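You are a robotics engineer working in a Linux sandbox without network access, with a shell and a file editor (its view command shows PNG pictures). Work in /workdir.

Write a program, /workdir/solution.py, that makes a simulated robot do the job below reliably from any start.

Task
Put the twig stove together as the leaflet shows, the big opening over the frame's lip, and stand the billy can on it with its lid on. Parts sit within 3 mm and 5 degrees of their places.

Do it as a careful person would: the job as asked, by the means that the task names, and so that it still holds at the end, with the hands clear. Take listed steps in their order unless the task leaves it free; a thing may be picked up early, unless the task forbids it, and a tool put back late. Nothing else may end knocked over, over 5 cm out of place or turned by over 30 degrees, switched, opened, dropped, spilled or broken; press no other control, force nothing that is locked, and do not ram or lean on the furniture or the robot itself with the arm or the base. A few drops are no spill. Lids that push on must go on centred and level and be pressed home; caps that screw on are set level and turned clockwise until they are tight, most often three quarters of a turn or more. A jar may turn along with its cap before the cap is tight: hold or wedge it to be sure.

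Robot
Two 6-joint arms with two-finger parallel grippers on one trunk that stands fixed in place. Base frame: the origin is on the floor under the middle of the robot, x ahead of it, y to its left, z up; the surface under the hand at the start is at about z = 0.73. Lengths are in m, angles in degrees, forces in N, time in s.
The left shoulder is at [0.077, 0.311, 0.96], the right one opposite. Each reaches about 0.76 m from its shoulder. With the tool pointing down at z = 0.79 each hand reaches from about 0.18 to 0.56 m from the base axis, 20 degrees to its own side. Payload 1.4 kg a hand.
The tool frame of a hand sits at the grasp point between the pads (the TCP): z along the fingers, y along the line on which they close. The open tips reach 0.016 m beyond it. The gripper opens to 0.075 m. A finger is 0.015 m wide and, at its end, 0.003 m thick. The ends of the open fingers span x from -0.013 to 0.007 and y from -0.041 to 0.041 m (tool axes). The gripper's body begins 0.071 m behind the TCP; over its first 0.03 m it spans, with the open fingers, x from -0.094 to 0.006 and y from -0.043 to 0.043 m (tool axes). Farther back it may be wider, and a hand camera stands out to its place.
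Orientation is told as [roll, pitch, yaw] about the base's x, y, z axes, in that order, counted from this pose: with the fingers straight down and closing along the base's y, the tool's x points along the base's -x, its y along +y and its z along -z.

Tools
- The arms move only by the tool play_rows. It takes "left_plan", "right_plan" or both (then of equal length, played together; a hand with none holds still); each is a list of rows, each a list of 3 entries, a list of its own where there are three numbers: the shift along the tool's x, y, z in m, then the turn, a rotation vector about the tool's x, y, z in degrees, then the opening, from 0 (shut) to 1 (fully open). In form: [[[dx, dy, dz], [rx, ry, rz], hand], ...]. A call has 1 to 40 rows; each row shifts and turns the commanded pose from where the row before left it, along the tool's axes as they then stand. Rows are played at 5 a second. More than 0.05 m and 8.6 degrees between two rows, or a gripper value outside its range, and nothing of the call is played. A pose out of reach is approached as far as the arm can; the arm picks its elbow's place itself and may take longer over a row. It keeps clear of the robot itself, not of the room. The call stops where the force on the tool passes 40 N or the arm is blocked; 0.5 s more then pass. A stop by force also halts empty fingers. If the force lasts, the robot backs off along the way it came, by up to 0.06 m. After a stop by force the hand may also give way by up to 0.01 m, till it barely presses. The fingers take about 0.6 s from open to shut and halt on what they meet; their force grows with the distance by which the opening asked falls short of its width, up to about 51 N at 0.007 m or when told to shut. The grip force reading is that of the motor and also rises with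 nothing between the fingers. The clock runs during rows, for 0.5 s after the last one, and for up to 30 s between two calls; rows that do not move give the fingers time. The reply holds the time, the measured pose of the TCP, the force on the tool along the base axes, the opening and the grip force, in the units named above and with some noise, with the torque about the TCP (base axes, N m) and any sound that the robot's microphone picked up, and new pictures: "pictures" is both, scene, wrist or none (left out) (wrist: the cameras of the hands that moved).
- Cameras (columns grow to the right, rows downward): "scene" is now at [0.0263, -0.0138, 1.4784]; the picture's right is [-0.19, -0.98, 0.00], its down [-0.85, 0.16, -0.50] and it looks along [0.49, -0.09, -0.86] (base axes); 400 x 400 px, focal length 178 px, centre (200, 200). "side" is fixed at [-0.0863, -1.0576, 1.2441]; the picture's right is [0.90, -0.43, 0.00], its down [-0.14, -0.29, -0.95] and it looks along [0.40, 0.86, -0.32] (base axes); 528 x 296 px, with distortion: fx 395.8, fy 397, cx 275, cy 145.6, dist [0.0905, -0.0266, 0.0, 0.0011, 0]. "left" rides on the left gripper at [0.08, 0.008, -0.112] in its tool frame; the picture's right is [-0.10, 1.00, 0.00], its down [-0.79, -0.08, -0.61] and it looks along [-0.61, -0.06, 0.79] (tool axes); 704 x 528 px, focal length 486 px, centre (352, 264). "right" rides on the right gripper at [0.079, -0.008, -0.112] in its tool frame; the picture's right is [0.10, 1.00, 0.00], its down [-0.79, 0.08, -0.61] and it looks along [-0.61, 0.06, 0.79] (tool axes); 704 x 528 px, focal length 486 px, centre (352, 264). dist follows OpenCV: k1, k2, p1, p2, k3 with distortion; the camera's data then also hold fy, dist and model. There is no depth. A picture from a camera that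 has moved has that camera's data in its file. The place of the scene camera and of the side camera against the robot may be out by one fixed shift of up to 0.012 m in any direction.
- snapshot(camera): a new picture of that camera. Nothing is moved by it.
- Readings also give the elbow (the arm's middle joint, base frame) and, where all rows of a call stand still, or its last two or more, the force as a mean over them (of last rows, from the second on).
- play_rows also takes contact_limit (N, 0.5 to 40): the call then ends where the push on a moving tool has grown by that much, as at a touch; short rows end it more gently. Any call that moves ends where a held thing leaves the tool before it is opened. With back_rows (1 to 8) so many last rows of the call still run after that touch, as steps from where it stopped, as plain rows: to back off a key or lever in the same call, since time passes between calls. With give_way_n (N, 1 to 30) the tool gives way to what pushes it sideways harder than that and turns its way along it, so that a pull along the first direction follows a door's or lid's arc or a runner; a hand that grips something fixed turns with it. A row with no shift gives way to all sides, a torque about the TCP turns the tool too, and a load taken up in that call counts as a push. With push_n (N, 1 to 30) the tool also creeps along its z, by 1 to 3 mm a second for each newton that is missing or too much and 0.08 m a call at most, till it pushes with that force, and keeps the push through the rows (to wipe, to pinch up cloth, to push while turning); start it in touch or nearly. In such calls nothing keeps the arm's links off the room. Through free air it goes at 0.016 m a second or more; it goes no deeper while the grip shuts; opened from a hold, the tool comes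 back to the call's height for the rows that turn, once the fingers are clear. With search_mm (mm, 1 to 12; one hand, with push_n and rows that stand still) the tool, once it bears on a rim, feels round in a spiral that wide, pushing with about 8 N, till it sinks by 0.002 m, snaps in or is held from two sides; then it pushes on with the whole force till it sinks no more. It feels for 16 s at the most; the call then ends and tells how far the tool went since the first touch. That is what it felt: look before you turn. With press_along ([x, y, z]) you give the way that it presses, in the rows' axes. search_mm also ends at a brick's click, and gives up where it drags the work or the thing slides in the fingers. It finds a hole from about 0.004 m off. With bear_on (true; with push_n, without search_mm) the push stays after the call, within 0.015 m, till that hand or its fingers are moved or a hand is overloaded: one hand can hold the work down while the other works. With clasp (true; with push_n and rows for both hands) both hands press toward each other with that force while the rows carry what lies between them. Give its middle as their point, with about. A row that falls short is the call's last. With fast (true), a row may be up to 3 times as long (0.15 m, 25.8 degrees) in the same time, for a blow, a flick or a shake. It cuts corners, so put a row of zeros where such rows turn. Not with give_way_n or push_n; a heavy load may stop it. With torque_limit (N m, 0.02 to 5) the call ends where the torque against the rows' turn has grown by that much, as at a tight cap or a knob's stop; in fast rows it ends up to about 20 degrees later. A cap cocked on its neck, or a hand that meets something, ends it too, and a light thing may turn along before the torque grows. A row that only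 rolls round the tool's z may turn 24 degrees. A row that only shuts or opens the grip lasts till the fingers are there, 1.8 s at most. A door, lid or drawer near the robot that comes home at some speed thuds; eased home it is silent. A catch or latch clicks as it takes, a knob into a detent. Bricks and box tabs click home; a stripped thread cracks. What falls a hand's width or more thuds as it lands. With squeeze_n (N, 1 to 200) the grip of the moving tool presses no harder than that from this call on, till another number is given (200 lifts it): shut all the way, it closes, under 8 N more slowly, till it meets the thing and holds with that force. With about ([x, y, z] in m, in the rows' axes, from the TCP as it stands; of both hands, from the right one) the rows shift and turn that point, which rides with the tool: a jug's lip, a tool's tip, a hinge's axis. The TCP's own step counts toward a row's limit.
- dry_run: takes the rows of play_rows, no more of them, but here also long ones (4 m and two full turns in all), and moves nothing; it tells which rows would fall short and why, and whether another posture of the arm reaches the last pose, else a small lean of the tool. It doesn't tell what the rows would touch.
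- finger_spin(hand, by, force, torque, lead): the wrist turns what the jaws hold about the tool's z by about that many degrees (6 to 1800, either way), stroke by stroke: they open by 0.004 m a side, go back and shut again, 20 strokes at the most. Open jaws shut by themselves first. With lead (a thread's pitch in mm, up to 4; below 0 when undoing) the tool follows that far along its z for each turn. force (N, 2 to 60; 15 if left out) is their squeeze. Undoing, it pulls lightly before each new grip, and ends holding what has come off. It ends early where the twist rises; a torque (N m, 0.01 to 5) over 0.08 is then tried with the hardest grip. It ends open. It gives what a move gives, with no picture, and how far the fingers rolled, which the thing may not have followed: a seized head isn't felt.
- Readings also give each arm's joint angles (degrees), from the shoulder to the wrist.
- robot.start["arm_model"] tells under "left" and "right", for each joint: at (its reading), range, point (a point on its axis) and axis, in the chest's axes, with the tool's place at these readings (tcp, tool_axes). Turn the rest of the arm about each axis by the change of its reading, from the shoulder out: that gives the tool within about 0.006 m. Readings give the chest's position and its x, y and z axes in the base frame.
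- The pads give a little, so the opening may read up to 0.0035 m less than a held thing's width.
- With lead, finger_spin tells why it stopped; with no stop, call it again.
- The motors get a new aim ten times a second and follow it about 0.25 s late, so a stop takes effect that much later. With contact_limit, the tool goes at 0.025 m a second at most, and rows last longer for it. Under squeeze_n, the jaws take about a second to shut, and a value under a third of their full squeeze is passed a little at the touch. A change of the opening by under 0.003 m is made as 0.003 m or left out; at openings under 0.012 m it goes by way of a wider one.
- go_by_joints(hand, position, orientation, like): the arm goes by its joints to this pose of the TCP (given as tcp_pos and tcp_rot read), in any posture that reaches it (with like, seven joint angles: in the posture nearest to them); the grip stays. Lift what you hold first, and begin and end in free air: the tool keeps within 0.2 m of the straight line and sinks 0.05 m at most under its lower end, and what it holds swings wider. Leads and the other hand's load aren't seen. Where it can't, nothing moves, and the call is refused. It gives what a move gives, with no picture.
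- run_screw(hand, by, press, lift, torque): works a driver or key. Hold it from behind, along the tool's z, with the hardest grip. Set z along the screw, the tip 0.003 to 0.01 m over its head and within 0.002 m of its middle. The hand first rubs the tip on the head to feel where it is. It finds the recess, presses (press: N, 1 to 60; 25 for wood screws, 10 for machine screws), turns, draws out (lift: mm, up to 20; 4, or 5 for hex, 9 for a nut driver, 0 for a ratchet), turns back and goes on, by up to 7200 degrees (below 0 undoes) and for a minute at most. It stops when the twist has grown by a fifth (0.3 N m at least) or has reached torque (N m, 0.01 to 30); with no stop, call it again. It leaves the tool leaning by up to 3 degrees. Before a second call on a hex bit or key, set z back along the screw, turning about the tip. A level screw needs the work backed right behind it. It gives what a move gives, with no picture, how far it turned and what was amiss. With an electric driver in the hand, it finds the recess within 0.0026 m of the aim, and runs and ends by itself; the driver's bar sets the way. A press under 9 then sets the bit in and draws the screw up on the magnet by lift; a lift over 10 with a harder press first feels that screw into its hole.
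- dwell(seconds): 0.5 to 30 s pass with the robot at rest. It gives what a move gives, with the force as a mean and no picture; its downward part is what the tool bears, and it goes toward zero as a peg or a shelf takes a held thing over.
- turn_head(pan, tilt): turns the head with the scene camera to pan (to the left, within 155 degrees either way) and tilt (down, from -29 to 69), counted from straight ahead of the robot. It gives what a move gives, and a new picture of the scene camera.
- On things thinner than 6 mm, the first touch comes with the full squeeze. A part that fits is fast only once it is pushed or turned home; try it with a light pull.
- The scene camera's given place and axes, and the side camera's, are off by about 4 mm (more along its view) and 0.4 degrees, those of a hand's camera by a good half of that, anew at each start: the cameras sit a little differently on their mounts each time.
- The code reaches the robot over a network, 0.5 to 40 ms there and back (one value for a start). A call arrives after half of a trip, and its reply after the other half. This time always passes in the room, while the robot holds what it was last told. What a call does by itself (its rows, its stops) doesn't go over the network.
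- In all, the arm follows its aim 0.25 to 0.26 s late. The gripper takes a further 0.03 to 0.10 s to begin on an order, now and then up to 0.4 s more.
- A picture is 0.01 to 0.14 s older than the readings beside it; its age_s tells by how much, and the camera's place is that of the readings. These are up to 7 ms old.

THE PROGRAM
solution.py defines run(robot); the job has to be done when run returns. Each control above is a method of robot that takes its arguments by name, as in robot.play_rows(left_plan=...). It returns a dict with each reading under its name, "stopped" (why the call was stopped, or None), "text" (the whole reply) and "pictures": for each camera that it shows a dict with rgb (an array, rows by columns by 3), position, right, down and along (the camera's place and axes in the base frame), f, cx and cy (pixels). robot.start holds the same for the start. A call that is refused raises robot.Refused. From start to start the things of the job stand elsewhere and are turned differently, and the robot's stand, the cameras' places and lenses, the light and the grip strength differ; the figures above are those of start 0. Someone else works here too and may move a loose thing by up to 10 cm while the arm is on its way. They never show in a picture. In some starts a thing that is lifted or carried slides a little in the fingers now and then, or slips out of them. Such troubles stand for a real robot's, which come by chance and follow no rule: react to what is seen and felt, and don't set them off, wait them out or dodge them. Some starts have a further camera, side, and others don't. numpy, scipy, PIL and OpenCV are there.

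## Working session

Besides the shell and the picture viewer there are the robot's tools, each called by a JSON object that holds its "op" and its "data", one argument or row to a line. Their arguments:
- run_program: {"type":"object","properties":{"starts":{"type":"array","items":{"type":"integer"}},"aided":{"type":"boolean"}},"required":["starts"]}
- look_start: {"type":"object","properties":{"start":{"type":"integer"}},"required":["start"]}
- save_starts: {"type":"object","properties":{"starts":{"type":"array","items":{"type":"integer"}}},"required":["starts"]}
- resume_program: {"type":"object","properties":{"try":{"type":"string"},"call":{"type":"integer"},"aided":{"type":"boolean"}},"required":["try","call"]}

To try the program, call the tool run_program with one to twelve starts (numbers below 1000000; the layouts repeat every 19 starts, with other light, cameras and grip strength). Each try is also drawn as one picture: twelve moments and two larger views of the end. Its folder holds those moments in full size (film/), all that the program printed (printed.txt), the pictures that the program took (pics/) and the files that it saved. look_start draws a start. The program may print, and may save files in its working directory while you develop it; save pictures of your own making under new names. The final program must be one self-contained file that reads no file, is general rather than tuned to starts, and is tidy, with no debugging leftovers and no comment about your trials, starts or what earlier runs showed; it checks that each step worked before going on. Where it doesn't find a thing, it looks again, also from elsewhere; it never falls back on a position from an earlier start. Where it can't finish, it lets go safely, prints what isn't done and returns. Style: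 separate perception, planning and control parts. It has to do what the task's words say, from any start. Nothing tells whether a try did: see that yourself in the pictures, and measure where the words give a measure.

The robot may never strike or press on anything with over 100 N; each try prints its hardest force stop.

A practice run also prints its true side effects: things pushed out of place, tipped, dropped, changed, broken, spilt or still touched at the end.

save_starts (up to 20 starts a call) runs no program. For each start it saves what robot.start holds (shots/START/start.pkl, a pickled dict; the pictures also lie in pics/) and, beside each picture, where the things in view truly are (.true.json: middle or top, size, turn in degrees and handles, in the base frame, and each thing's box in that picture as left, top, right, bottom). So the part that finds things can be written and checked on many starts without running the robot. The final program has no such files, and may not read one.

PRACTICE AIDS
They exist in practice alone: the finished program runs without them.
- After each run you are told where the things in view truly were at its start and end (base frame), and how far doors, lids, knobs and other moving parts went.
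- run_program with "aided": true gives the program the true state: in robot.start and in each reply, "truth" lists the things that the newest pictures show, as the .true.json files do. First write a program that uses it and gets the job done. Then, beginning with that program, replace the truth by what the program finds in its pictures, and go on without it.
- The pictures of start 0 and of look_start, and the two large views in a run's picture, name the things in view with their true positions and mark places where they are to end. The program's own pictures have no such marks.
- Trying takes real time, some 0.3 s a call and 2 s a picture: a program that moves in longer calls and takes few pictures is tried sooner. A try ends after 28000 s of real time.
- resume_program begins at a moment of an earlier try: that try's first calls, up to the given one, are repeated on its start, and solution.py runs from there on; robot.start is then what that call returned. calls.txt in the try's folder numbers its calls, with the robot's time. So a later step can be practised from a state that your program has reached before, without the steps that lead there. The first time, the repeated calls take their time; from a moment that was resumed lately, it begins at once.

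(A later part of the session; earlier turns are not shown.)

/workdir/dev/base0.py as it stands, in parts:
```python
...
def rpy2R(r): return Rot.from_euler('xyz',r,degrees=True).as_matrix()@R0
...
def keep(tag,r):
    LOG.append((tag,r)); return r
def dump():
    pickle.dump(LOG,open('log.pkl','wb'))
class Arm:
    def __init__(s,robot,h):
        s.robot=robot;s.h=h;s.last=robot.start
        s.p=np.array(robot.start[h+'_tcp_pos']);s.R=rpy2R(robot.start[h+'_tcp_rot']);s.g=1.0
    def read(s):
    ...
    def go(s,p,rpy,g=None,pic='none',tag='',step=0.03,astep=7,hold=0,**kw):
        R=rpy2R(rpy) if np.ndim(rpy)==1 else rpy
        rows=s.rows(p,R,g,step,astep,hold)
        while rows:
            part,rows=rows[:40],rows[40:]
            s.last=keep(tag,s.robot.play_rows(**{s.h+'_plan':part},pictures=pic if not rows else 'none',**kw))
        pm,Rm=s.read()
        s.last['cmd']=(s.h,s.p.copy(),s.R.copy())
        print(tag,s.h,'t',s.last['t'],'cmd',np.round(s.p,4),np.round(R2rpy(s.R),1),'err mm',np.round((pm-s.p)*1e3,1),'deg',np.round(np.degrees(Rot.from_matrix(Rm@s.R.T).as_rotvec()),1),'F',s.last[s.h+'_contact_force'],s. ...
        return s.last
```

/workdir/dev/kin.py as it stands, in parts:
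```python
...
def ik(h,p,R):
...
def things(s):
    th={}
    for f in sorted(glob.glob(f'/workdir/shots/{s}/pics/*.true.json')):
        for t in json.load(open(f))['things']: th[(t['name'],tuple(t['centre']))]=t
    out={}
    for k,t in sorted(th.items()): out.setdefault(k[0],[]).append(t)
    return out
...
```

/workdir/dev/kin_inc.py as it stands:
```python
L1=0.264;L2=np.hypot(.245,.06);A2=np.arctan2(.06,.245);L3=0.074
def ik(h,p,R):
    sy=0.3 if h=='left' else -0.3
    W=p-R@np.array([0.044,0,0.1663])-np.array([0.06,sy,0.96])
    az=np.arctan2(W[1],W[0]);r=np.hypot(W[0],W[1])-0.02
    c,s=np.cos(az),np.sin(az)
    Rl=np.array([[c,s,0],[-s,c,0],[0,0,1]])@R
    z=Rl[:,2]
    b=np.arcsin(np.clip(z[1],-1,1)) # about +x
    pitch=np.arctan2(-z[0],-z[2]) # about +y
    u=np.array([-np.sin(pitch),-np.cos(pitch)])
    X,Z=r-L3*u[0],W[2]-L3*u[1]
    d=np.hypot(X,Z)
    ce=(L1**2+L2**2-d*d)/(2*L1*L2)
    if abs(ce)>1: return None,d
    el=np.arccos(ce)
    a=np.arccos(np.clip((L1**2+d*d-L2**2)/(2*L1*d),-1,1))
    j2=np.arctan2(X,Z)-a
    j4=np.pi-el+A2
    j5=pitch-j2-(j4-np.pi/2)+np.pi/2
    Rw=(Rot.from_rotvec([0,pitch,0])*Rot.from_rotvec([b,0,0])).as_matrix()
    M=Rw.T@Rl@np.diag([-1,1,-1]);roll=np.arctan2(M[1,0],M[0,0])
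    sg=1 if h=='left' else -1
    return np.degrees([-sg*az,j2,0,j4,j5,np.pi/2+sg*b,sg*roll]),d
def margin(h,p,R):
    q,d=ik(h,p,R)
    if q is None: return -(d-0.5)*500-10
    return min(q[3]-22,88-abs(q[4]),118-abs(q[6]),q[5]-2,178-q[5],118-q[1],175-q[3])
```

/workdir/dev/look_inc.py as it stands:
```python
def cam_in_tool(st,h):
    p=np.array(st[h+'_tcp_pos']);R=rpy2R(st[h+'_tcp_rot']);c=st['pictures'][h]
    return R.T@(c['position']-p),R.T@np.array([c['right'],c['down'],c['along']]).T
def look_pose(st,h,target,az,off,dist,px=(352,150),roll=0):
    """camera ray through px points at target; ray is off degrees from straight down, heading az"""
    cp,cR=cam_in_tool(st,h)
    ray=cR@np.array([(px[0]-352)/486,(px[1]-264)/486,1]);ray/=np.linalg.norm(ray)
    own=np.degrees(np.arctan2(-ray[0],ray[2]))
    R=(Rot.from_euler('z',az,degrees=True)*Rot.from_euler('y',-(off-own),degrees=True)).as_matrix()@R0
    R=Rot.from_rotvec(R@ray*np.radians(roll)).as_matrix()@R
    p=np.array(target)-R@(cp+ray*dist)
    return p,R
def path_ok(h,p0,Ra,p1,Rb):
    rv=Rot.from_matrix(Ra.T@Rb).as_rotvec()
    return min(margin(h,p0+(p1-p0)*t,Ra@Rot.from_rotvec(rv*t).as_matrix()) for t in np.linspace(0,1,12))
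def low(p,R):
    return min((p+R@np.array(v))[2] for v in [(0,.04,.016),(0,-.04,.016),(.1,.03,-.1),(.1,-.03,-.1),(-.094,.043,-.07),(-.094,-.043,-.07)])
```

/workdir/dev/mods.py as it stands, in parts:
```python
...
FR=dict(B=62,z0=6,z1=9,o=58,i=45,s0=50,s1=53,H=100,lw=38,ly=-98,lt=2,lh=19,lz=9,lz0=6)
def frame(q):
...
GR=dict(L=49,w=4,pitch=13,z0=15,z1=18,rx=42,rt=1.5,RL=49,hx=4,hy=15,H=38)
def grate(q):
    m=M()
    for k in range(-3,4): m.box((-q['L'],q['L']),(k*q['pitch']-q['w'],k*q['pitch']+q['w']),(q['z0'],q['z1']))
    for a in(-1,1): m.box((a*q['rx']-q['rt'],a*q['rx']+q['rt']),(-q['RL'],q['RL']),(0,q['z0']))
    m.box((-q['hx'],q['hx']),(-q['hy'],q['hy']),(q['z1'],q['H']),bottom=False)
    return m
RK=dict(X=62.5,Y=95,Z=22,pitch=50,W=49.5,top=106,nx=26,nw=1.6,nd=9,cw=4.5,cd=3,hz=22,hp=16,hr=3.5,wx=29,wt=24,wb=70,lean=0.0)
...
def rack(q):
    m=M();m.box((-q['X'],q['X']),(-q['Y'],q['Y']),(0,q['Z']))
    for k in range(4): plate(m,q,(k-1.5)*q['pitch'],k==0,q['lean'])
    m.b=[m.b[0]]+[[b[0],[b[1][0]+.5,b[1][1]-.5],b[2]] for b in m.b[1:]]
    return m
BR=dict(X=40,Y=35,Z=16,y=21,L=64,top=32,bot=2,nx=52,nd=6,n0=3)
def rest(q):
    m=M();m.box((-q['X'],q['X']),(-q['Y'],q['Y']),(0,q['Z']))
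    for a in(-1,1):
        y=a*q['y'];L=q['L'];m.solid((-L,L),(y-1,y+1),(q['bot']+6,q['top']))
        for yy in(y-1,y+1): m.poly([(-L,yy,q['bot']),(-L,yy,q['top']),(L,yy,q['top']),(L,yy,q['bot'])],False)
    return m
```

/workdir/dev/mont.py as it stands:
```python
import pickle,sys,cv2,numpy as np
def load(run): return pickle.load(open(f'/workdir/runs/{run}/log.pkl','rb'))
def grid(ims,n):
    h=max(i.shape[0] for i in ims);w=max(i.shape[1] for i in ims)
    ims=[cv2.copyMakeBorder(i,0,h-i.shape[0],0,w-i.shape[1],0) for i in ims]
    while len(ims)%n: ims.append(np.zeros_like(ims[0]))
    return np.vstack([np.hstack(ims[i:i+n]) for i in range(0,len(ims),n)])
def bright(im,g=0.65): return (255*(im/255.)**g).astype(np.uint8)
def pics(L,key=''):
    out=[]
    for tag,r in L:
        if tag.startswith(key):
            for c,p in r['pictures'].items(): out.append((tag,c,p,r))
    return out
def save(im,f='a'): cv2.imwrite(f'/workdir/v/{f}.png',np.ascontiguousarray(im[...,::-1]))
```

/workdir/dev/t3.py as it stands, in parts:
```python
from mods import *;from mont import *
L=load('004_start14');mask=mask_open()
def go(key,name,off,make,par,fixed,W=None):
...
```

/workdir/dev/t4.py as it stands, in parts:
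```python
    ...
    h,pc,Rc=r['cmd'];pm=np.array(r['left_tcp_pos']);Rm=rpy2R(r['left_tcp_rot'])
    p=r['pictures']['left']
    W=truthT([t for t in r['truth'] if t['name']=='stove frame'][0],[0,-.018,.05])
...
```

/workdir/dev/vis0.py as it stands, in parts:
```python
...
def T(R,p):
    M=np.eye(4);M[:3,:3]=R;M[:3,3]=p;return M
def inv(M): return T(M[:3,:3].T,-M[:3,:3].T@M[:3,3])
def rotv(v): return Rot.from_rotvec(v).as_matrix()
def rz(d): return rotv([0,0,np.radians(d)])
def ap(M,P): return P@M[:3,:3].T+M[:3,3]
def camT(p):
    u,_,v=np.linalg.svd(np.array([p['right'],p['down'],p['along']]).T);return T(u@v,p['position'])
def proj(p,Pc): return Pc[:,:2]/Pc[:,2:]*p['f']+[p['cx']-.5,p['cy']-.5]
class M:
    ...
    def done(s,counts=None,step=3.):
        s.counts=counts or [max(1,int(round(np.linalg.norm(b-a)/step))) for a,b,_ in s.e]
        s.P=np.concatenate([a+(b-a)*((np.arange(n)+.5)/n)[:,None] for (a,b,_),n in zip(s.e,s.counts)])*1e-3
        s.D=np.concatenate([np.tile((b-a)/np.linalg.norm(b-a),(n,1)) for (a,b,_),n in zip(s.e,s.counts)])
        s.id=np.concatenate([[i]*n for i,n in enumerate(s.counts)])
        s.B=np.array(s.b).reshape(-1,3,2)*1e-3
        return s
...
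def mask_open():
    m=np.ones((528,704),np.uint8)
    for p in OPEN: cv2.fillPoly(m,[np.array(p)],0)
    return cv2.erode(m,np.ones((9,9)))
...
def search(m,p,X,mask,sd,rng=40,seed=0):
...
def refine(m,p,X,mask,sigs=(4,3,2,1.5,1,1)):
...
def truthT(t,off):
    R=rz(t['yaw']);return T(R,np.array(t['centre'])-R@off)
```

```bash
cd /workdir/dev; cat >> kin.py <<'E'
PT=np.array([[.06,0,0],[.08,0,0],[.08,0,.264],[.325,0,.324],[.325,0,.25],[.325,0,.25]]);AX=np.array([[0,0,-1],[0,1,0],[0,1,0],[0,1,0],[1,0,0],[0,0,1.]])
def fk(h,q):
    """q: 6 joints deg -> p,R,J"""
    sg=1 if h=='left' else -1
    A=AX*np.array([sg,1,1,1,sg,sg])[:,None];P=PT+[0,.3*sg,.96];d=np.radians(np.array(q)-[0,0,90,90,90,0])
    R=np.eye(3);t=np.zeros(3);ax=[];pt=[]
    for i in range(6):
        a=R@A[i];p=R@P[i]+t;ax.append(a);pt.append(p)
        Ri=Rot.from_rotvec(a*d[i]).as_matrix();R=Ri@R;t=Ri@(t-p)+p
    p=R@np.array([.281,.3*sg,.96+.0837])+t
    J=np.array([np.r_[np.cross(a,p-o),a] for a,o in zip(ax,pt)]).T
    return p,R@np.diag([-1.,1,-1]),J
E
cat > t6.py <<'E'
from mods import *;from mont import *;from kin import ik,fk
from base0 import rpy2R
L=load('006_start14');E=[];TA=[];DQ=[];prev=None;EX=[];F=[]
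for k,(t,r) in enumerate(L[2:]):
    if 'cmd' in r: h,pc,Rc=r['cmd']
    qc=ik(h,pc,Rc)[0][[0,1,3,4,5,6]];q=np.array(r['left_joint angles'])[[0,1,3,4,5,6]]
    p,R,J=fk(h,q)
    E.append(q-qc);TA.append(J.T@np.r_[r['left_contact_force'],r['left_moment']]);DQ.append(qc-(prev if prev is not None else qc));prev=qc
    EX.append(np.r_[(np.array(r['left_tcp_pos'])-pc)*1e3]);F.append(r['left_contact_force'])
E=np.array(E);TA=np.array(TA);DQ=np.array(DQ)
A=np.c_[TA,np.ones(len(TA))];C=np.linalg.lstsq(A,E,rcond=None)[0];print(C.T.round(2));print('sd',E.std(0),'res',(E-A@C).std(0));print('tau sd',TA.std(0))
print(np.linalg.svd(E[:,1:4]-E[:,1:4].mean(0),full_matrices=False)[1:]);print(J[:3,1:4]*17.45)
u=E[:,3];print('autocorr',[np.corrcoef(u[:-k],u[k:])[0,1].round(2) for k in(1,2,3,5,8)])
for k in range(52,72): print(DQ[k,1:4].round(1),E[k,1:4].round(1),TA[k,1:4].round(2))
E
python3 t6.py
```

```text
[[ 0.09  0.45 -1.01  1.04  0.92  2.93 -0.13]
 [ 0.99  1.58 -2.65  0.83  3.23  1.95  0.28]
 [-0.7  -1.81  3.52 -2.4  -1.49 -2.55 -0.39]
 [ 0.38  0.99 -1.83  1.17  0.95  2.    0.19]
 [ 0.74  1.56 -2.94  2.34  2.52  1.18 -0.18]
 [ 0.14  0.84 -1.72  1.57  0.76  2.47 -0.02]]
sd [0.2053 0.8649 0.711  0.4662 0.2374 0.2265] res [0.1899 0.5572 0.6403 0.4102 0.216  0.2124]
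tau sd [0.2052 0.3936 0.5646 0.5292 0.0706 0.0564]
(array([12.6794,  5.4553,  1.4679]), array([[ 0.7226, -0.5727,  0.3871],
       [-0.6864, -0.6605,  0.3042],
       [ 0.0814, -0.4856, -0.8704]]))
[[-0.8801 -3.0303 -3.4151]
 [ 0.656   2.2587  2.5456]
 [-8.4044 -4.6586 -0.2833]]
autocorr [np.float64(0.26), np.float64(0.15), np.float64(0.15), np.float64(0.06), np.float64(-0.05)]
[ 2.7 -3.6  0.3] [-1.   0.8 -0.2] [0.07 0.64 0.8 ]
[-2.   3.1 -0.4] [ 0.9 -0.3  0.2] [-0.3  -0.88 -0.93]
[ 0.5 -1.2  0.6] [ 0.4 -0.2  0. ] [-0.38 -0.44 -0.3 ]
[-1.3  2.1 -1.4] [ 1.3 -0.9  0.4] [-0.33 -0.34 -0.2 ]
[ 1.6 -3.4  1.7] [-0.4 -0.7  0.4] [ 0.02 -0.1  -0.14]
[-2.4  3.7 -0.4] [1.1 0.2 0.1] [-0.35 -0.7  -0.64]
[ 3.7 -7.2  3.6] [-0.7  0.1 -0.2] [0.71 1.05 0.93]
[  7.5 -13.4   6.5] [-0.2 -1.   0.4] [0.62 0.82 0.83]
[ -9.1  20.2 -11.3] [ 1.4 -1.1  0.8] [-0.76 -1.05 -0.83]
[-0.2 -2.7  0.8] [ 0.5  0.1 -0.1] [0.44 0.29 0.08]
[ 2.5 -6.8  4.2] [-1.5  0.9 -0.7] [0.51 0.88 0.86]
[-0.3  5.1 -5.2] [-0.6 -0.3  0.3] [ 0.34  0.13 -0.06]
[  3.3 -10.   10.2] [-0.8  0.4 -0.4] [-0.31 -0.17 -0.02]
[-4.8 11.4 -8. ] [ 1.2 -0.   0.5] [ 0.03 -0.47 -0.63]
[ 0.  -0.9  1.3] [ 0.1  1.6 -0.8] [-0.42 -0.32 -0.12]
[-2.  4. -3.] [0.7 0.  0.1] [ 0.02 -0.09 -0.12]
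[ 1.5 -2.5  1.3] [-0.9  1.1 -0.7] [ 0.06 -0.35 -0.48]
[ 0.7 -1.8  1.4] [-1.2  1.2 -0.8] [ 0.13 -0.08 -0.21]
[-0.6  2.3 -1.9] [-0.6 -0.5  0.2] [-0.13  0.44  0.67]
[ 0.5 -1.7  1.5] [-0.8  0.8 -0.6] [0.66 1.11 0.98]
```

```bash
cd /workdir; sed -n '/^PT=/,$p' dev/kin.py >> dev/kin_inc.py; cat > dev/e5.py <<'E'
def run(robot):
    st=robot.start
    A={h:Arm(robot,h) for h in('left','right')}
    a=A['left'];I=[0,1,3,4,5,6]
    try:
        A['right'].go([0.30,-0.35,0.95],[0,0,0])
        a.go([0.40,0.25,0.97],[0,-15,0])
        a.go([0.44,0.03,0.90],[0,-20,-20],hold=5)
        q0=ik('left',a.p,a.R)[0][I];print(q0)
        for j in range(6):
            st=0.4 if j in(1,2) else 0.2
            for k in [1,2,3,4,5,6,7,6,5,4,3,2,1,0,-1,-2,0]:
                q=q0.copy();q[j]+=k*st
                p,R,_=fk('left',q);r=a.go(p,R,tag=f'j{j} {k}',hold=1)
                if j<4: print(j,round(k*st,1),np.round(np.array(r['left_joint angles'])[I]-q0,1))
    finally: dump()
E
cat dev/base0.py dev/kin_inc.py dev/look_inc.py dev/e5.py | sed "s/^        print(tag,s.h/        0 and print(tag,s.h/" > solution.py
```

```text
(no output)
```

{"op": "run_program", "data": {
  "starts": [14],
  "aided": true
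}}

```text
start 14: the program ran to its end; ended at 103 s after 105 calls; force stops 0; side effects: none; picture: runs/007_start14/film.png
truly, at the start (base frame, m): stove frame middle [0.499, -0.038, 0.78], turned -87.0 degrees; fire grate middle [0.325, -0.148, 0.749], turned 137.0 degrees; feed plate middle [0.465, 0.185, 0.786], turned -67.0 degrees; vent plate middle [0.512, 0.204, 0.786], turned -67.0 degrees; vent plate middle [0.558, 0.223, 0.786], turned -67.0 degrees; vent plate middle [0.604, 0.243, 0.786], turned -67.0 degrees; pot bar middle [0.315, 0.027, 0.747], turned -86.0 degrees; pot bar middle [0.357, 0.03, 0.747], turned -86.0 degrees; billy can middle [0.519, -0.188, 0.764], turned -154.0 degrees; billy lid middle [0.343, -0.303, 0.745], turned -123.0 degrees; bar rest middle [0.336, 0.029, 0.738], turned -86.0 degrees; flower head middle [0.307, 0.475, 0.738], turned -86.0 degrees; flower head middle [0.307, 0.41, 0.738], turned -95.0 degrees; flower head middle [0.37, 0.475, 0.738], turned 93.0 degrees; flower head middle [0.37, 0.41, 0.738], turned -86.0 degrees; flower head middle [0.433, 0.475, 0.738], turned -95.0 degrees
truly, at the end (base frame, m): stove frame middle [0.585, -0.018, 0.78], turned -87.0 degrees; fire grate middle [0.325, -0.148, 0.749], turned 137.0 degrees; feed plate middle [0.465, 0.185, 0.786], turned -67.0 degrees; vent plate middle [0.512, 0.204, 0.786], turned -67.0 degrees; vent plate middle [0.558, 0.223, 0.786], turned -67.0 degrees; vent plate middle [0.604, 0.243, 0.786], turned -67.0 degrees; pot bar middle [0.315, 0.027, 0.747], turned -86.0 degrees; pot bar middle [0.357, 0.03, 0.747], turned -86.0 degrees; billy can middle [0.519, -0.188, 0.764], turned -154.0 degrees; billy lid middle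 [0.343, -0.303, 0.745], turned -123.0 degrees; bar rest middle [0.336, 0.029, 0.738], turned -86.0 degrees; plate holder middle [0.537, 0.215, 0.741], turned -67.0 degrees; stove leaflet middle [0.788, 0.107, 0.863], turned -96.0 degrees; drier end middle [0.542, 0.392, 0.828], turned -90.0 degrees; flower head middle [0.433, 0.41, 0.738], turned 93.0 degrees; flower head middle [0.37, 0.41, 0.738], turned -86.0 degrees
  0.2  0.  -0.1 -0.1]
0 0.8 [ 0.5 -0.6  0.2  0.  -0.1 -0. ]
0 1.0 [ 0.7 -0.6  0.2 -0.2 -0.1 -0. ]
0 1.2 [ 0.9 -0.6  0.2 -0.2 -0.1 -0. ]
0 1.4 [ 1.1 -0.2 -0.5  0.4 -0.1 -0. ]
0 1.2 [ 1.  -0.2 -0.4  0.1 -0.2 -0. ]
0 1.0 [ 0.9 -0.2 -0.4  0.1 -0.2 -0. ]
0 0.8 [ 0.8 -0.2 -0.4  0.1 -0.2 -0.1]
0 0.6 [ 0.7 -0.2 -0.4  0.1 -0.1 -0. ]
0 0.4 [ 0.5 -0.2 -0.4  0.1  0.  -0.1]
0 0.2 [ 0.3 -0.2 -0.4  0.1  0.  -0. ]
0 0.0 [-0.  -0.2 -0.4  0.1 -0.1 -0. ]
0 -0.2 [-0.1 -0.2 -0.4  0.1 -0.1 -0.1]
0 -0.4 [-0.2 -0.2  0.1 -0.4  0.   0.1]
0 0.0 [ 0.1 -0.2 -0.2 -0.2  0.  -0. ]
1 0.4 [-0.  -0.1 -0.1 -0.1  0.  -0. ]
1 0.8 [-0.  -0.1  0.  -0.1  0.  -0. ]
1 1.2 [-0.1  0.2  0.  -0.2 -0.1 -0. ]
1 1.6 [-0.   0.9  0.  -0.1 -0.1 -0. ]
1 2.0 [-0.   1.4 -0.1  0.1 -0.1 -0. ]
1 2.4 [-0.   1.6 -0.1  0.1  0.  -0. ]
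1 2.8 [-0.   2.   0.1 -0.1 -0.1 -0. ]
1 2.4 [-0.   2.  -0.1 -0.2 -0.1 -0. ]
1 2.0 [-0.   2.  -0.2  0.2 -0.1 -0. ]
1 1.6 [-0.   2.  -0.2  0.2  0.  -0. ]
1 1.2 [-0.   1.8  0.  -0.2  0.  -0. ]
1 0.8 [-0.   1.6  0.  -0.1  0.  -0. ]
1 0.4 [-0.   1.6  0.   0.   0.  -0. ]
1 0.0 [-0.1  0.6  0.1 -0.2  0.  -0. ]
1 -0.4 [-0.   0.3  0.1 -0.1  0.  -0. ]
1 -0.8 [-0.   0.1  0.   0.   0.  -0. ]
1 0.0 [ 0.1  0.2  0.2 -0.3  0.1 -0. ]
2 0.4 [-0.1  0.2  0.4 -0.2  0.1 -0. ]
2 0.8 [ 0.1  0.2  0.6 -0.3  0.1 -0. ]
2 1.2 [-0.   0.1  1.  -0.2  0.  -0. ]
2 1.6 [-0.   0.2  1.4 -0.3  0.  -0. ]
2 2.0 [ 0.1  0.2  1.4  0.1  0.1 -0. ]
2 2.4 [ 0.1  0.2  2.3 -0.3  0.  -0. ]
2 2.8 [-0.   0.2  2.5 -0.3  0.  -0. ]
2 2.4 [-0.   0.2  2.5 -0.1  0.  -0. ]
2 2.0 [ 0.1  0.2  2.2  0.1  0.  -0. ]
2 1.6 [-0.   0.1  2.  -0.2  0.  -0. ]
2 1.2 [-0.   0.1  1.2  0.   0.  -0. ]
2 0.8 [-0.   0.2  1.1  0.   0.  -0. ]
2 0.4 [-0.   0.1  0.6 -0.1  0.1 -0. ]
2 0.0 [-0.   0.2 -0.2  0.2  0.1 -0. ]
2 -0.4 [-0.   0.1 -0.3 -0.2  0.  -0. ]
2 -0.8 [-0.   0.1 -0.8  0.1  0.  -0. ]
2 0.0 [ 0.1  0.1  0.2 -0.3  0.   0.1]
3 0.2 [ 0.1  0.1  0.2 -0.3 -0.1  0.1]
3 0.4 [-0.   0.1  0.2 -0.3 -0.1 -0. ]
3 0.6 [-0.   0.1 -0.3  0.8  0.  -0. ]
3 0.8 [-0.   0.1 -0.3  0.8  0.  -0. ]
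3 1.0 [-0.   0.1 -0.1  0.8  0.  -0. ]
3 1.2 [-0.   0.1 -0.1  0.8 -0.1 -0. ]
3 1.4 [-0.   0.1 -0.1  1.6 -0.1 -0. ]
3 1.2 [-0.   0.1 -0.1  1.5  0.  -0. ]
3 1.0 [-0.1  0.1  0.   1.  -0.1 -0. ]
3 0.8 [-0.1  0.1 -0.1  1.  -0.1 -0. ]
3 0.6 [-0.   0.1 -0.1  0.9  0.  -0. ]
3 0.4 [-0.   0.1 -0.1  0.5  0.  -0. ]
3 0.2 [-0.1  0.1  0.   0.5  0.  -0. ]
3 0.0 [-0.1  0.1  0.1  0.   0.  -0. ]
3 -0.2 [-0.1  0.1  0.1  0.   0.  -0. ]
3 -0.4 [-0.   0.1  0.1 -0.2  0.   0.1]
3 0.0 [-0.   0.1  0.1 -0.1  0.  -0. ]
```

```bash
cd /workdir; head -20 runs/007_start14/printed.txt
```

```text
[35.91837964 36.3513167  74.57419932 49.78376373 95.38254903 15.00295196]
0 0.2 [-0.  -0.6  0.4  0.  -0.1 -0. ]
0 0.4 [ 0.2 -0.6  0.3  0.  -0.1 -0.1]
0 0.6 [ 0.4 -0.6  0.2  0.  -0.1 -0.1]
0 0.8 [ 0.5 -0.6  0.2  0.  -0.1 -0. ]
0 1.0 [ 0.7 -0.6  0.2 -0.2 -0.1 -0. ]
0 1.2 [ 0.9 -0.6  0.2 -0.2 -0.1 -0. ]
0 1.4 [ 1.1 -0.2 -0.5  0.4 -0.1 -0. ]
0 1.2 [ 1.  -0.2 -0.4  0.1 -0.2 -0. ]
0 1.0 [ 0.9 -0.2 -0.4  0.1 -0.2 -0. ]
0 0.8 [ 0.8 -0.2 -0.4  0.1 -0.2 -0.1]
0 0.6 [ 0.7 -0.2 -0.4  0.1 -0.1 -0. ]
0 0.4 [ 0.5 -0.2 -0.4  0.1  0.  -0.1]
0 0.2 [ 0.3 -0.2 -0.4  0.1  0.  -0. ]
0 0.0 [-0.  -0.2 -0.4  0.1 -0.1 -0. ]
0 -0.2 [-0.1 -0.2 -0.4  0.1 -0.1 -0.1]
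0 -0.4 [-0.2 -0.2  0.1 -0.4  0.   0.1]
0 0.0 [ 0.1 -0.2 -0.2 -0.2  0.  -0. ]
1 0.4 [-0.  -0.1 -0.1 -0.1  0.  -0. ]
1 0.8 [-0.  -0.1  0.  -0.1  0.  -0. ]
```

```bash
cd /workdir
cd dev; cat > t7.py <<'E'
from mods import *;from mont import *;from kin import things
ims=[]
for s in range(19):
    p=pickle.load(open(f'../shots/{s}/start.pkl','rb'))['pictures']['scene']
    S=330
    X,Y=np.meshgrid(np.arange(.9,.15,-1/S),np.arange(.6,-.6,-1/S),indexing='ij')
    uv=proj(p,ap(inv(camT(p)),np.c_[X.ravel(),Y.ravel(),np.full(X.size,.73)])).astype(np.float32).reshape(*X.shape,2)
    im=cv2.remap(p['rgb'],uv[...,0],uv[...,1],cv2.INTER_CUBIC)
    for n,ts in things(s).items():
        for t in ts:
            c=np.array(t['centre'][:2])+np.array([[1,1],[1,-1],[-1,-1],[-1,1]])*np.array(t['size'][:2])/2@rz(t['yaw'])[:2,:2].T
            cv2.polylines(im,[np.c_[(.6-c[:,1])*S,(.9-c[:,0])*S].astype(np.int32)],True,(0,255,255),1)
    for x in(.2,.3,.4,.5,.6,.7,.8): cv2.putText(im,f'-{x}',(0,int((.9-x)*S)+4),0,.35,(255,255,0))
    cv2.putText(im,str(s),(190,20),0,.6,(255,255,255),2)
    ims.append(im)
save(grid(ims,5))
E
python3 t7.py
```

```text
(no output)
```

View /workdir/v/a.png

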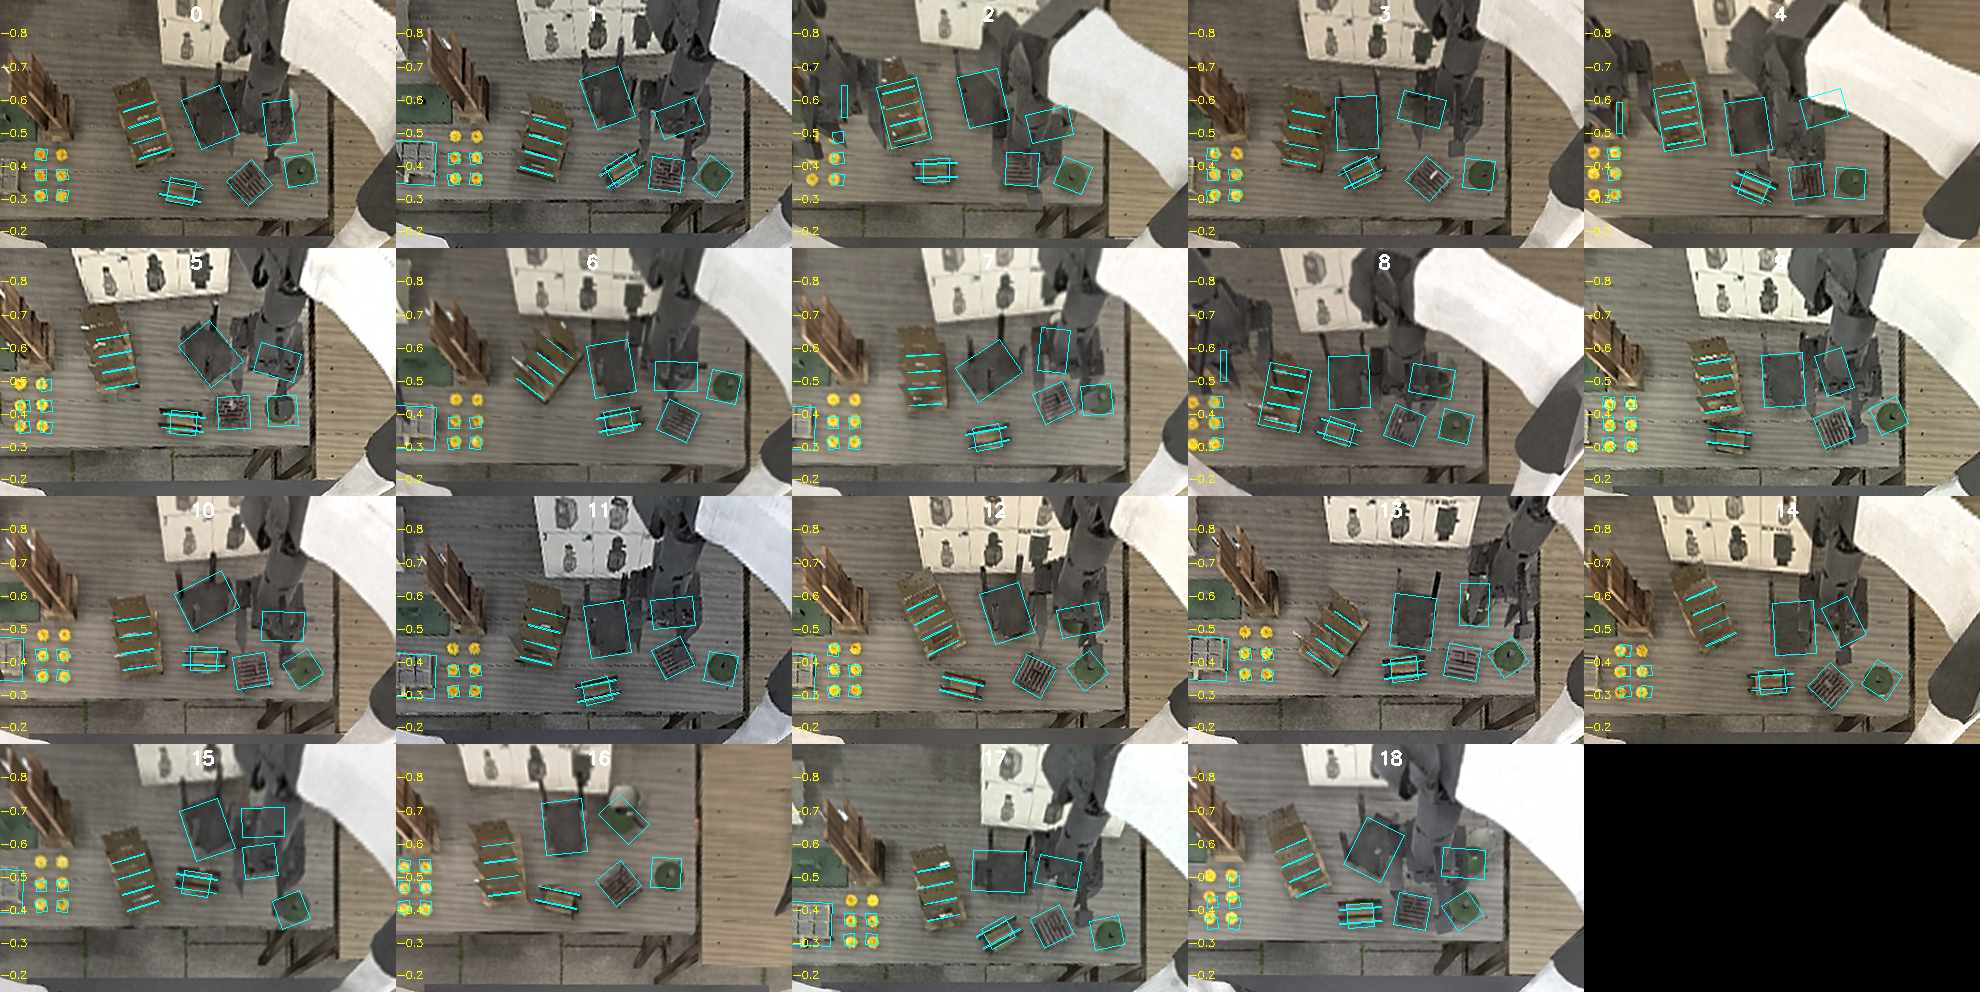

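```bash
cd /workdir/dev; cat >> mods.py <<'E'
FR.update(z0=8,z1=12,o=59,i=45,s0=50.6,s1=53.4,lw=39,lt=3,lh=19.5,lz=10,lz0=8)
GR.update(z1=17.5,rx=41.5,hx=3.1,hy=13,H=37.6)
RK.update(nx=24,nw=1.7,nd=8,cw=4,cd=2.5,hr=4,wx=30,wt=26,lean=-4.6)
BR.update(Z=15.6,top=31.7)
E
cat > t8.py <<'E'
from mods import *;from mont import *;from kin import fk,ik
from base0 import rpy2R
L=load('004_start14');mask=mask_open();I=[0,1,3,4,5,6]
D=[]
for key,name,off,m in(('frame','stove frame',[0,-.018,.05],frame(FR)),('fire','fire grate',[0,0,.019],grate(GR)),('pot','bar rest',[0,0,.008],rest(BR))):
    m.done()
    for t,c,p,r in pics(L,key):
        Wt=truthT([t for t in r['truth'] if t['name']==name][0],off);X=inv(camT(p))@Wt
        for k in range(2): X=search(m,p,X,mask,[.008,.008,.006,.03,.03,.04],seed=k)
        X,q=refine(m,p,X,mask)
        D.append((key,Wt,X,camT(p),np.array(r[c+'_joint angles'])[I],T(rpy2R(r[c+'_tcp_rot']),r[c+'_tcp_pos'])))
keys=['frame','fire','pot']
def grav(h,q):
    p,R,J=fk(h,q);c=p+R@[.03,0,-.13]
    f=np.array([0,0,-10.]);return J.T@np.r_[f,np.cross(c-p,f)]
def res(x,use):
    out=[]
    for key,Wt,X,C,q,H in D:
        o=x[18+3*keys.index(key):][:3];W=Wt@T(rz(o[2]),[o[0]*1e-3,o[1]*1e-3,0])
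        dq=x[:6]+use*x[6:12]*grav('right',q)
        p0,R0_,_=fk('right',q);p1,R1,_=fk('right',q+dq)
        Ct=T(R1,p1)@inv(T(R0_,p0))@C@T(rotv(np.radians(x[15:18])),x[12:15]*1e-3)
        E=inv(W)@Ct@X;out+=list(E[:3,3]*1e3)+list(np.degrees(Rot.from_matrix(E[:3,:3]).as_rotvec())*3)
    return np.r_[out,x[:6]/3,x[6:12]/2,x[12:15]/2,x[15:18]/.25,x[18:]/.4]
for use in(0,1):
    s=least_squares(res,np.zeros(27),args=(use,));r=s.fun[:6*len(D)].reshape(-1,6)
    print('off',s.x[:6],'comp',s.x[6:12],'mount',s.x[12:18]);print('rms mm/deg',np.sqrt((r**2).mean(0))/[1,1,1,3,3,3])
print(grav('right',D[0][4]))
E
python3 t8.py
```

```text
off [-0.4152  0.5295 -0.492   1.7545  0.9453  1.0322] comp [-0. -0. -0. -0. -0.  0.] mount [-1.6179  0.6977  0.943   0.3067  0.0743  0.1503]
rms mm/deg [1.5025 1.5915 1.3939 0.2055 0.2775 0.163 ]
off [-0.3517  1.4517 -1.0494  2.4701  0.997   1.124 ] comp [ 0.     -0.1725 -0.0443  0.6976 -0.2819 -0.0422] mount [-1.8084 -0.2497  0.9787  0.0545  0.0513  0.1379]
rms mm/deg [1.4085 1.3037 0.9025 0.2171 0.2777 0.169 ]
[ 0.      4.0642  2.1974 -0.3032  0.3221 -0.0031]
```

```bash
cd /workdir
cat > dev/e6.py <<'E'
def run(robot):
    st=robot.start
    TR={}
    for t in st['truth']: TR.setdefault(t['name'],[]).append(t)
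    A={h:Arm(robot,h) for h in('left','right')}
    a=A['left'];b=A['right'];mask=mask_open()
    def grip(yaw,tilt): return rpy2R([0,-tilt,yaw])
    def look(arm,target,az,off,d,px=(352,130),tag='look'):
        p,R=look_pose(st,arm.h,target,az,off,d,px);print(margin(arm.h,p,R));return arm.go(p,R,pic='wrist',tag=tag,hold=1)
    def seen(arm,m,W):
        p=keep('snap',robot.snapshot(camera=arm.h))['pictures'][arm.h];X=inv(camT(p))@W
        for k in range(2): X=search(m,p,X,mask,[.008,.008,.006,.03,.03,.04],seed=k)
        X,q=refine(m,p,X,mask);print('fit',q)
        return camT(p)@X
    try:
        b.go([0.30,-0.35,0.95],[0,0,0])
        a.go([0.36,0.12,0.93],[0,0,0],g=0.0,hold=2)
        look(b,[0.36,0.12,1.03],80,85,0.36,px=(352,250),tag='hand')
        a.go([0.36,0.12,0.93],[0,0,0],g=1.0,hold=4);keep('hand',robot.snapshot(camera='right'))
        a.go([0.36,0.12,0.93],[0,0,70],g=1.0,hold=2);keep('hand',robot.snapshot(camera='right'))
        a.go([0.36,0.12,0.93],[0,0,70],g=0.0,hold=4);keep('hand',robot.snapshot(camera='right'))
        a.go([0.36,0.12,0.93],[0,0,0],g=1.0)
        b.go([0.30,-0.30,0.95],[0,0,0])
        t=TR['feed plate'][0];W=T(rz(t['yaw']),[*t['centre'][:2],.73])@T(np.eye(3),[0,.0766,0])
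        m=rack(RK).done()
        g=ap(W,np.array([0,-.079,.098]))
        a.go(g+[0,0,.07],grip(t['yaw'],20),hold=1)
        W=seen(a,m,W)
        G=W@T(rotv([np.radians(2.6),0,0]),[0,-.079,.098])@T(grip(0,20),[0,0,0])
        a.go(G[:3,3]+[0,0,.03],G[:3,:3],g=.5)
        a.go(G[:3,3],G[:3,:3],hold=1,pic='wrist',tag='pl')
        r=a.go(G[:3,3],G[:3,:3],g=0,hold=3,pic='wrist',tag='pl');print(r['left_grip_width'],r['left_grip_force'])
        a.go(G[:3,3]+[0,0,.04],G[:3,:3],step=.01,hold=3,pic='wrist',tag='pl')
        a.go(G[:3,3]+[0,0,.11],G[:3,:3],step=.02,hold=3,pic='wrist',tag='pl')
        f=TR['stove frame'][0];F=truthT(f,[0,-.018,.05])
        a.go(ap(F,np.array([.052*0-.052,0,.21])),grip(f['yaw']+90,20),hold=3,pic='wrist',tag='pl')
        look(b,ap(F,np.array([0,0,.1])),60,60,0.3,tag='pl',px=(352,170))
        a.go(G[:3,3]+[0,0,.11],G[:3,:3],step=.02,hold=3)
        b.go([0.36,-0.20,0.95],[0,0,0])
        fm=frame(FR).done()
        g=ap(F,np.array([.052,-.052,.09]))
        b.go(g+[-.03,0,.06],grip(f['yaw']+90,15),hold=1)
        F=seen(b,fm,F);G=F@T(grip(90,15),[.052,-.052,.09])
        b.go(G[:3,3]+[0,0,.04],G[:3,:3],g=.6)
        b.go(G[:3,3],G[:3,:3],hold=1,pic='wrist',tag='fr')
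        r=b.go(G[:3,3],G[:3,:3],g=0,hold=3,pic='wrist',tag='fr');print(r['right_grip_width'],r['right_grip_force'])
        for dz in(.02,.04,.07):
            r=b.go(G[:3,3]+[0,0,dz],G[:3,:3],step=.01,hold=3,pic='wrist',tag='fr');print([t for t in r['truth'] if t['name']=='stove frame'])
        R=rz(35)@G[:3,:3];p=G[:3,3]+[.07,-.02,0]
        r=b.go(p+[0,0,.07],R,step=.015,hold=3,pic='wrist',tag='fr');print([t for t in r['truth'] if t['name']=='stove frame'])
        b.go(p,R,step=.01,hold=2);b.go(p,R,g=.6,hold=2);b.go(p+[-.03,0,.06],R,pic='wrist',tag='fr')
    finally: dump()
E
cat dev/base0.py dev/kin_inc.py dev/look_inc.py dev/vis0.py dev/mods.py dev/e6.py | grep -v "^from vis0" | sed "s/,s.last\[s.h+'_joint angles'\]//" > solution.py
```

```text
(no output)
```

{"op": "run_program", "data": {
  "starts": [9],
  "aided": true
}}

```text
start 9: the program ran to its end; ended at 65 s after 34 calls; force stops 0; side effects: st plate0 is still touched; picture: runs/008_start9/film.png
truly, at the start (base frame, m): stove frame middle [0.499, -0.004, 0.78], turned -87.0 degrees; fire grate middle [0.356, -0.158, 0.749], turned 22.0 degrees; feed plate middle [0.408, 0.182, 0.786], turned -81.0 degrees; vent plate middle [0.458, 0.19, 0.786], turned -81.0 degrees; vent plate middle [0.507, 0.198, 0.786], turned -81.0 degrees; vent plate middle [0.556, 0.205, 0.786], turned -81.0 degrees; pot bar middle [0.305, 0.164, 0.747], turned -96.0 degrees; pot bar middle [0.346, 0.159, 0.747], turned -96.0 degrees; billy can middle [0.524, -0.159, 0.764], turned 18.0 degrees; billy lid middle [0.392, -0.325, 0.745], turned 114.0 degrees; flower head middle [0.307, 0.46, 0.738], turned -95.0 degrees; flower head middle [0.307, 0.525, 0.738], turned -86.0 degrees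; flower head middle [0.37, 0.46, 0.738], turned -86.0 degrees; flower head middle [0.37, 0.525, 0.738], turned 93.0 degrees; flower head middle [0.433, 0.46, 0.738], turned 93.0 degrees; flower head middle [0.433, 0.525, 0.738], turned -95.0 degrees
truly, at the end (base frame, m): stove frame middle [0.522, -0.018, 0.78], turned -56.0 degrees; fire grate middle [0.356, -0.158, 0.749], turned 22.0 degrees; feed plate middle [0.407, 0.183, 0.885], turned -81.0 degrees; vent plate middle [0.458, 0.19, 0.786], turned -81.0 degrees; vent plate middle [0.507, 0.198, 0.786], turned -81.0 degrees; vent plate middle [0.556, 0.205, 0.786], turned -81.0 degrees; pot bar middle [0.305, 0.164, 0.747], turned -96.0 degrees; pot bar middle [0.346, 0.159, 0.747], turned -96.0 degrees; billy can middle [0.524, -0.159, 0.764], turned 18.0 degrees; billy lid middle [0.392, -0.325, 0.745], turned 114.0 degrees; plate holder middle [0.484, 0.194, 0.741], turned -81.0 degrees; bar rest middle [0.325, 0.162, 0.738], turned -96.0 degrees; stove leaflet middle [0.792, 0.038, 0.863], turned -93.0 degrees; drier end middle [0.542, 0.442, 0.828], turned -90.0 degrees; flower head middle [0.433, 0.46, 0.738], turned 93.0 degrees; flower head middle [0.37, 0.46, 0.738], turned -86.0 degrees
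rr mm [-0.4  0.4  2.1] deg [-0.   0.2 -0.4] F [0.3, -0.2, -2.0] 
49.462489391398286
pl right t 40.6 cmd [ 0.4555 -0.1209  0.9301] [  0.  -33.3  60. ] err mm [-1.2 -5.3  1.4] deg [-0.1  0.2 -0.6] F [-0.7, -0.3, 0.0] 
 left t 44.2 cmd [0.4068 0.1855 0.938 ] [  2.7 -18.4 -81.3] err mm [-0.  -0.1 -4.5] deg [0.6 0.8 0.1] F [1.1, -0.4, -0.9] 
 right t 46.7 cmd [ 0.36 -0.2   0.95] [0. 0. 0.] err mm [-1.5  1.2  1.3] deg [0.2 0.1 0.5] F [-1.7, -0.1, 0.5] 
 right t 48.7 cmd [ 0.4378 -0.0577  0.88  ] [  0. -15.   3.] err mm [-2.3 -0.6  2.9] deg [0.7 0.1 0.2] F [-0.6, -0.3, 0.6] 
fit 0.8542353
 right t 50.0 cmd [ 0.4696 -0.0485  0.861 ] [  3.5 -15.4   0.3] err mm [-0.7 -0.   3.7] deg [-0.1 -0.3  0.3] F [-0.1, -0.6, -0.5] 
fr right t 51.2 cmd [ 0.4696 -0.0485  0.821 ] [  3.5 -15.4   0.3] err mm [1.7 1.4 7.1] deg [ 0.2 -0.7  0.2] F [0.1, -0.6, 0.6] 
fr right t 52.9 cmd [ 0.4696 -0.0485  0.821 ] [  3.5 -15.4   0.3] err mm [ 0.8 -1.8  5.9] deg [-0.5 -0.5  0.1] F [-0.7, -1.1, 2.4] 
0.0138 55.3
fr right t 54.7 cmd [ 0.4696 -0.0485  0.841 ] [  3.5 -15.4   0.3] err mm [ -0.9  -2.9 -11.3] deg [-0.7  0.   0.1] F [-0.9, -1.8, -5.4] 
[{'name': 'stove frame', 'centre': [0.497, -0.004, 0.781], 'size': [0.124, 0.16, 0.1], 'yaw': -87.0, 'tilt': 1, 'foot_top_z': [0.73, 0.832]}]
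fr right t 56.4 cmd [ 0.4696 -0.0485  0.861 ] [  3.5 -15.4   0.3] err mm [-13.7 -10.3 -22.1] deg [-2.6  3.7  0. ] F [-1.6, -0.9, -7.0] 
[{'name': 'stove frame', 'centre': [0.482, -0.013, 0.787], 'size': [0.124, 0.16, 0.1], 'yaw': -87.0, 'tilt': 4, 'foot_top_z': [0.73, 0.845]}]
fr right t 58.4 cmd [ 0.4696 -0.0485  0.891 ] [  3.5 -15.4   0.3] err mm [-17.3 -13.1 -31.1] deg [-3.8  5.1 -0. ] F [-1.3, -0.6, -8.9] 
[{'name': 'stove frame', 'centre': [0.475, -0.017, 0.805], 'size': [0.124, 0.16, 0.1], 'yaw': -87.0, 'tilt': 8, 'foot_top_z': [0.742, 0.868]}]
fr right t 60.1 cmd [ 0.5396 -0.0685  0.891 ] [  3.5 -15.4  35.3] err mm [ -9.   -6.3 -23.9] deg [-3.5  1.1 -4.1] F [-0.4, -2.1, -6.7] 
[{'name': 'stove frame', 'centre': [0.503, -0.032, 0.794], 'size': [0.124, 0.16, 0.1], 'yaw': -56.0, 'tilt': 10, 'foot_top_z': [0.729, 0.859]}]
 right t 62.7 cmd [ 0.5396 -0.0685  0.821 ] [  3.5 -15.4  35.3] err mm [-13.8  -4.1   5.6] deg [-1.8  0.9 -3.7] F [-0.1, -0.4, 4.8] 
 right t 64.0 cmd [ 0.5396 -0.0685  0.821 ] [  3.5 -15.4  35.3] err mm [-6.6  1.4  5.5] deg [-0.3 -0.6 -3.6] F [1.0, 1.0, -0.5] 
fr right t 65.2 cmd [ 0.5096 -0.0685  0.881 ] [  3.5 -15.4  35.3] err mm [-5.9  2.  -5.2] deg [-0.2 -0.1 -3.7] F [0.3, 0.3, -0.3]
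```

```bash
cd /workdir/dev; python3 -c "
from mont import *
L=load('008_start9')
save(grid([bright(p['rgb'],.8)[::-1,::-1][:, 100:600] for t,c,p,r in pics(L,'hand')],4))
save(grid([cv2.resize(bright(p['rgb'],.8)[::-1,::-1],None,fx=.85,fy=.85,interpolation=cv2.INTER_AREA) for t,c,p,r in pics(L,'pl')],3),'b')
"
```

```text
(no output)
```

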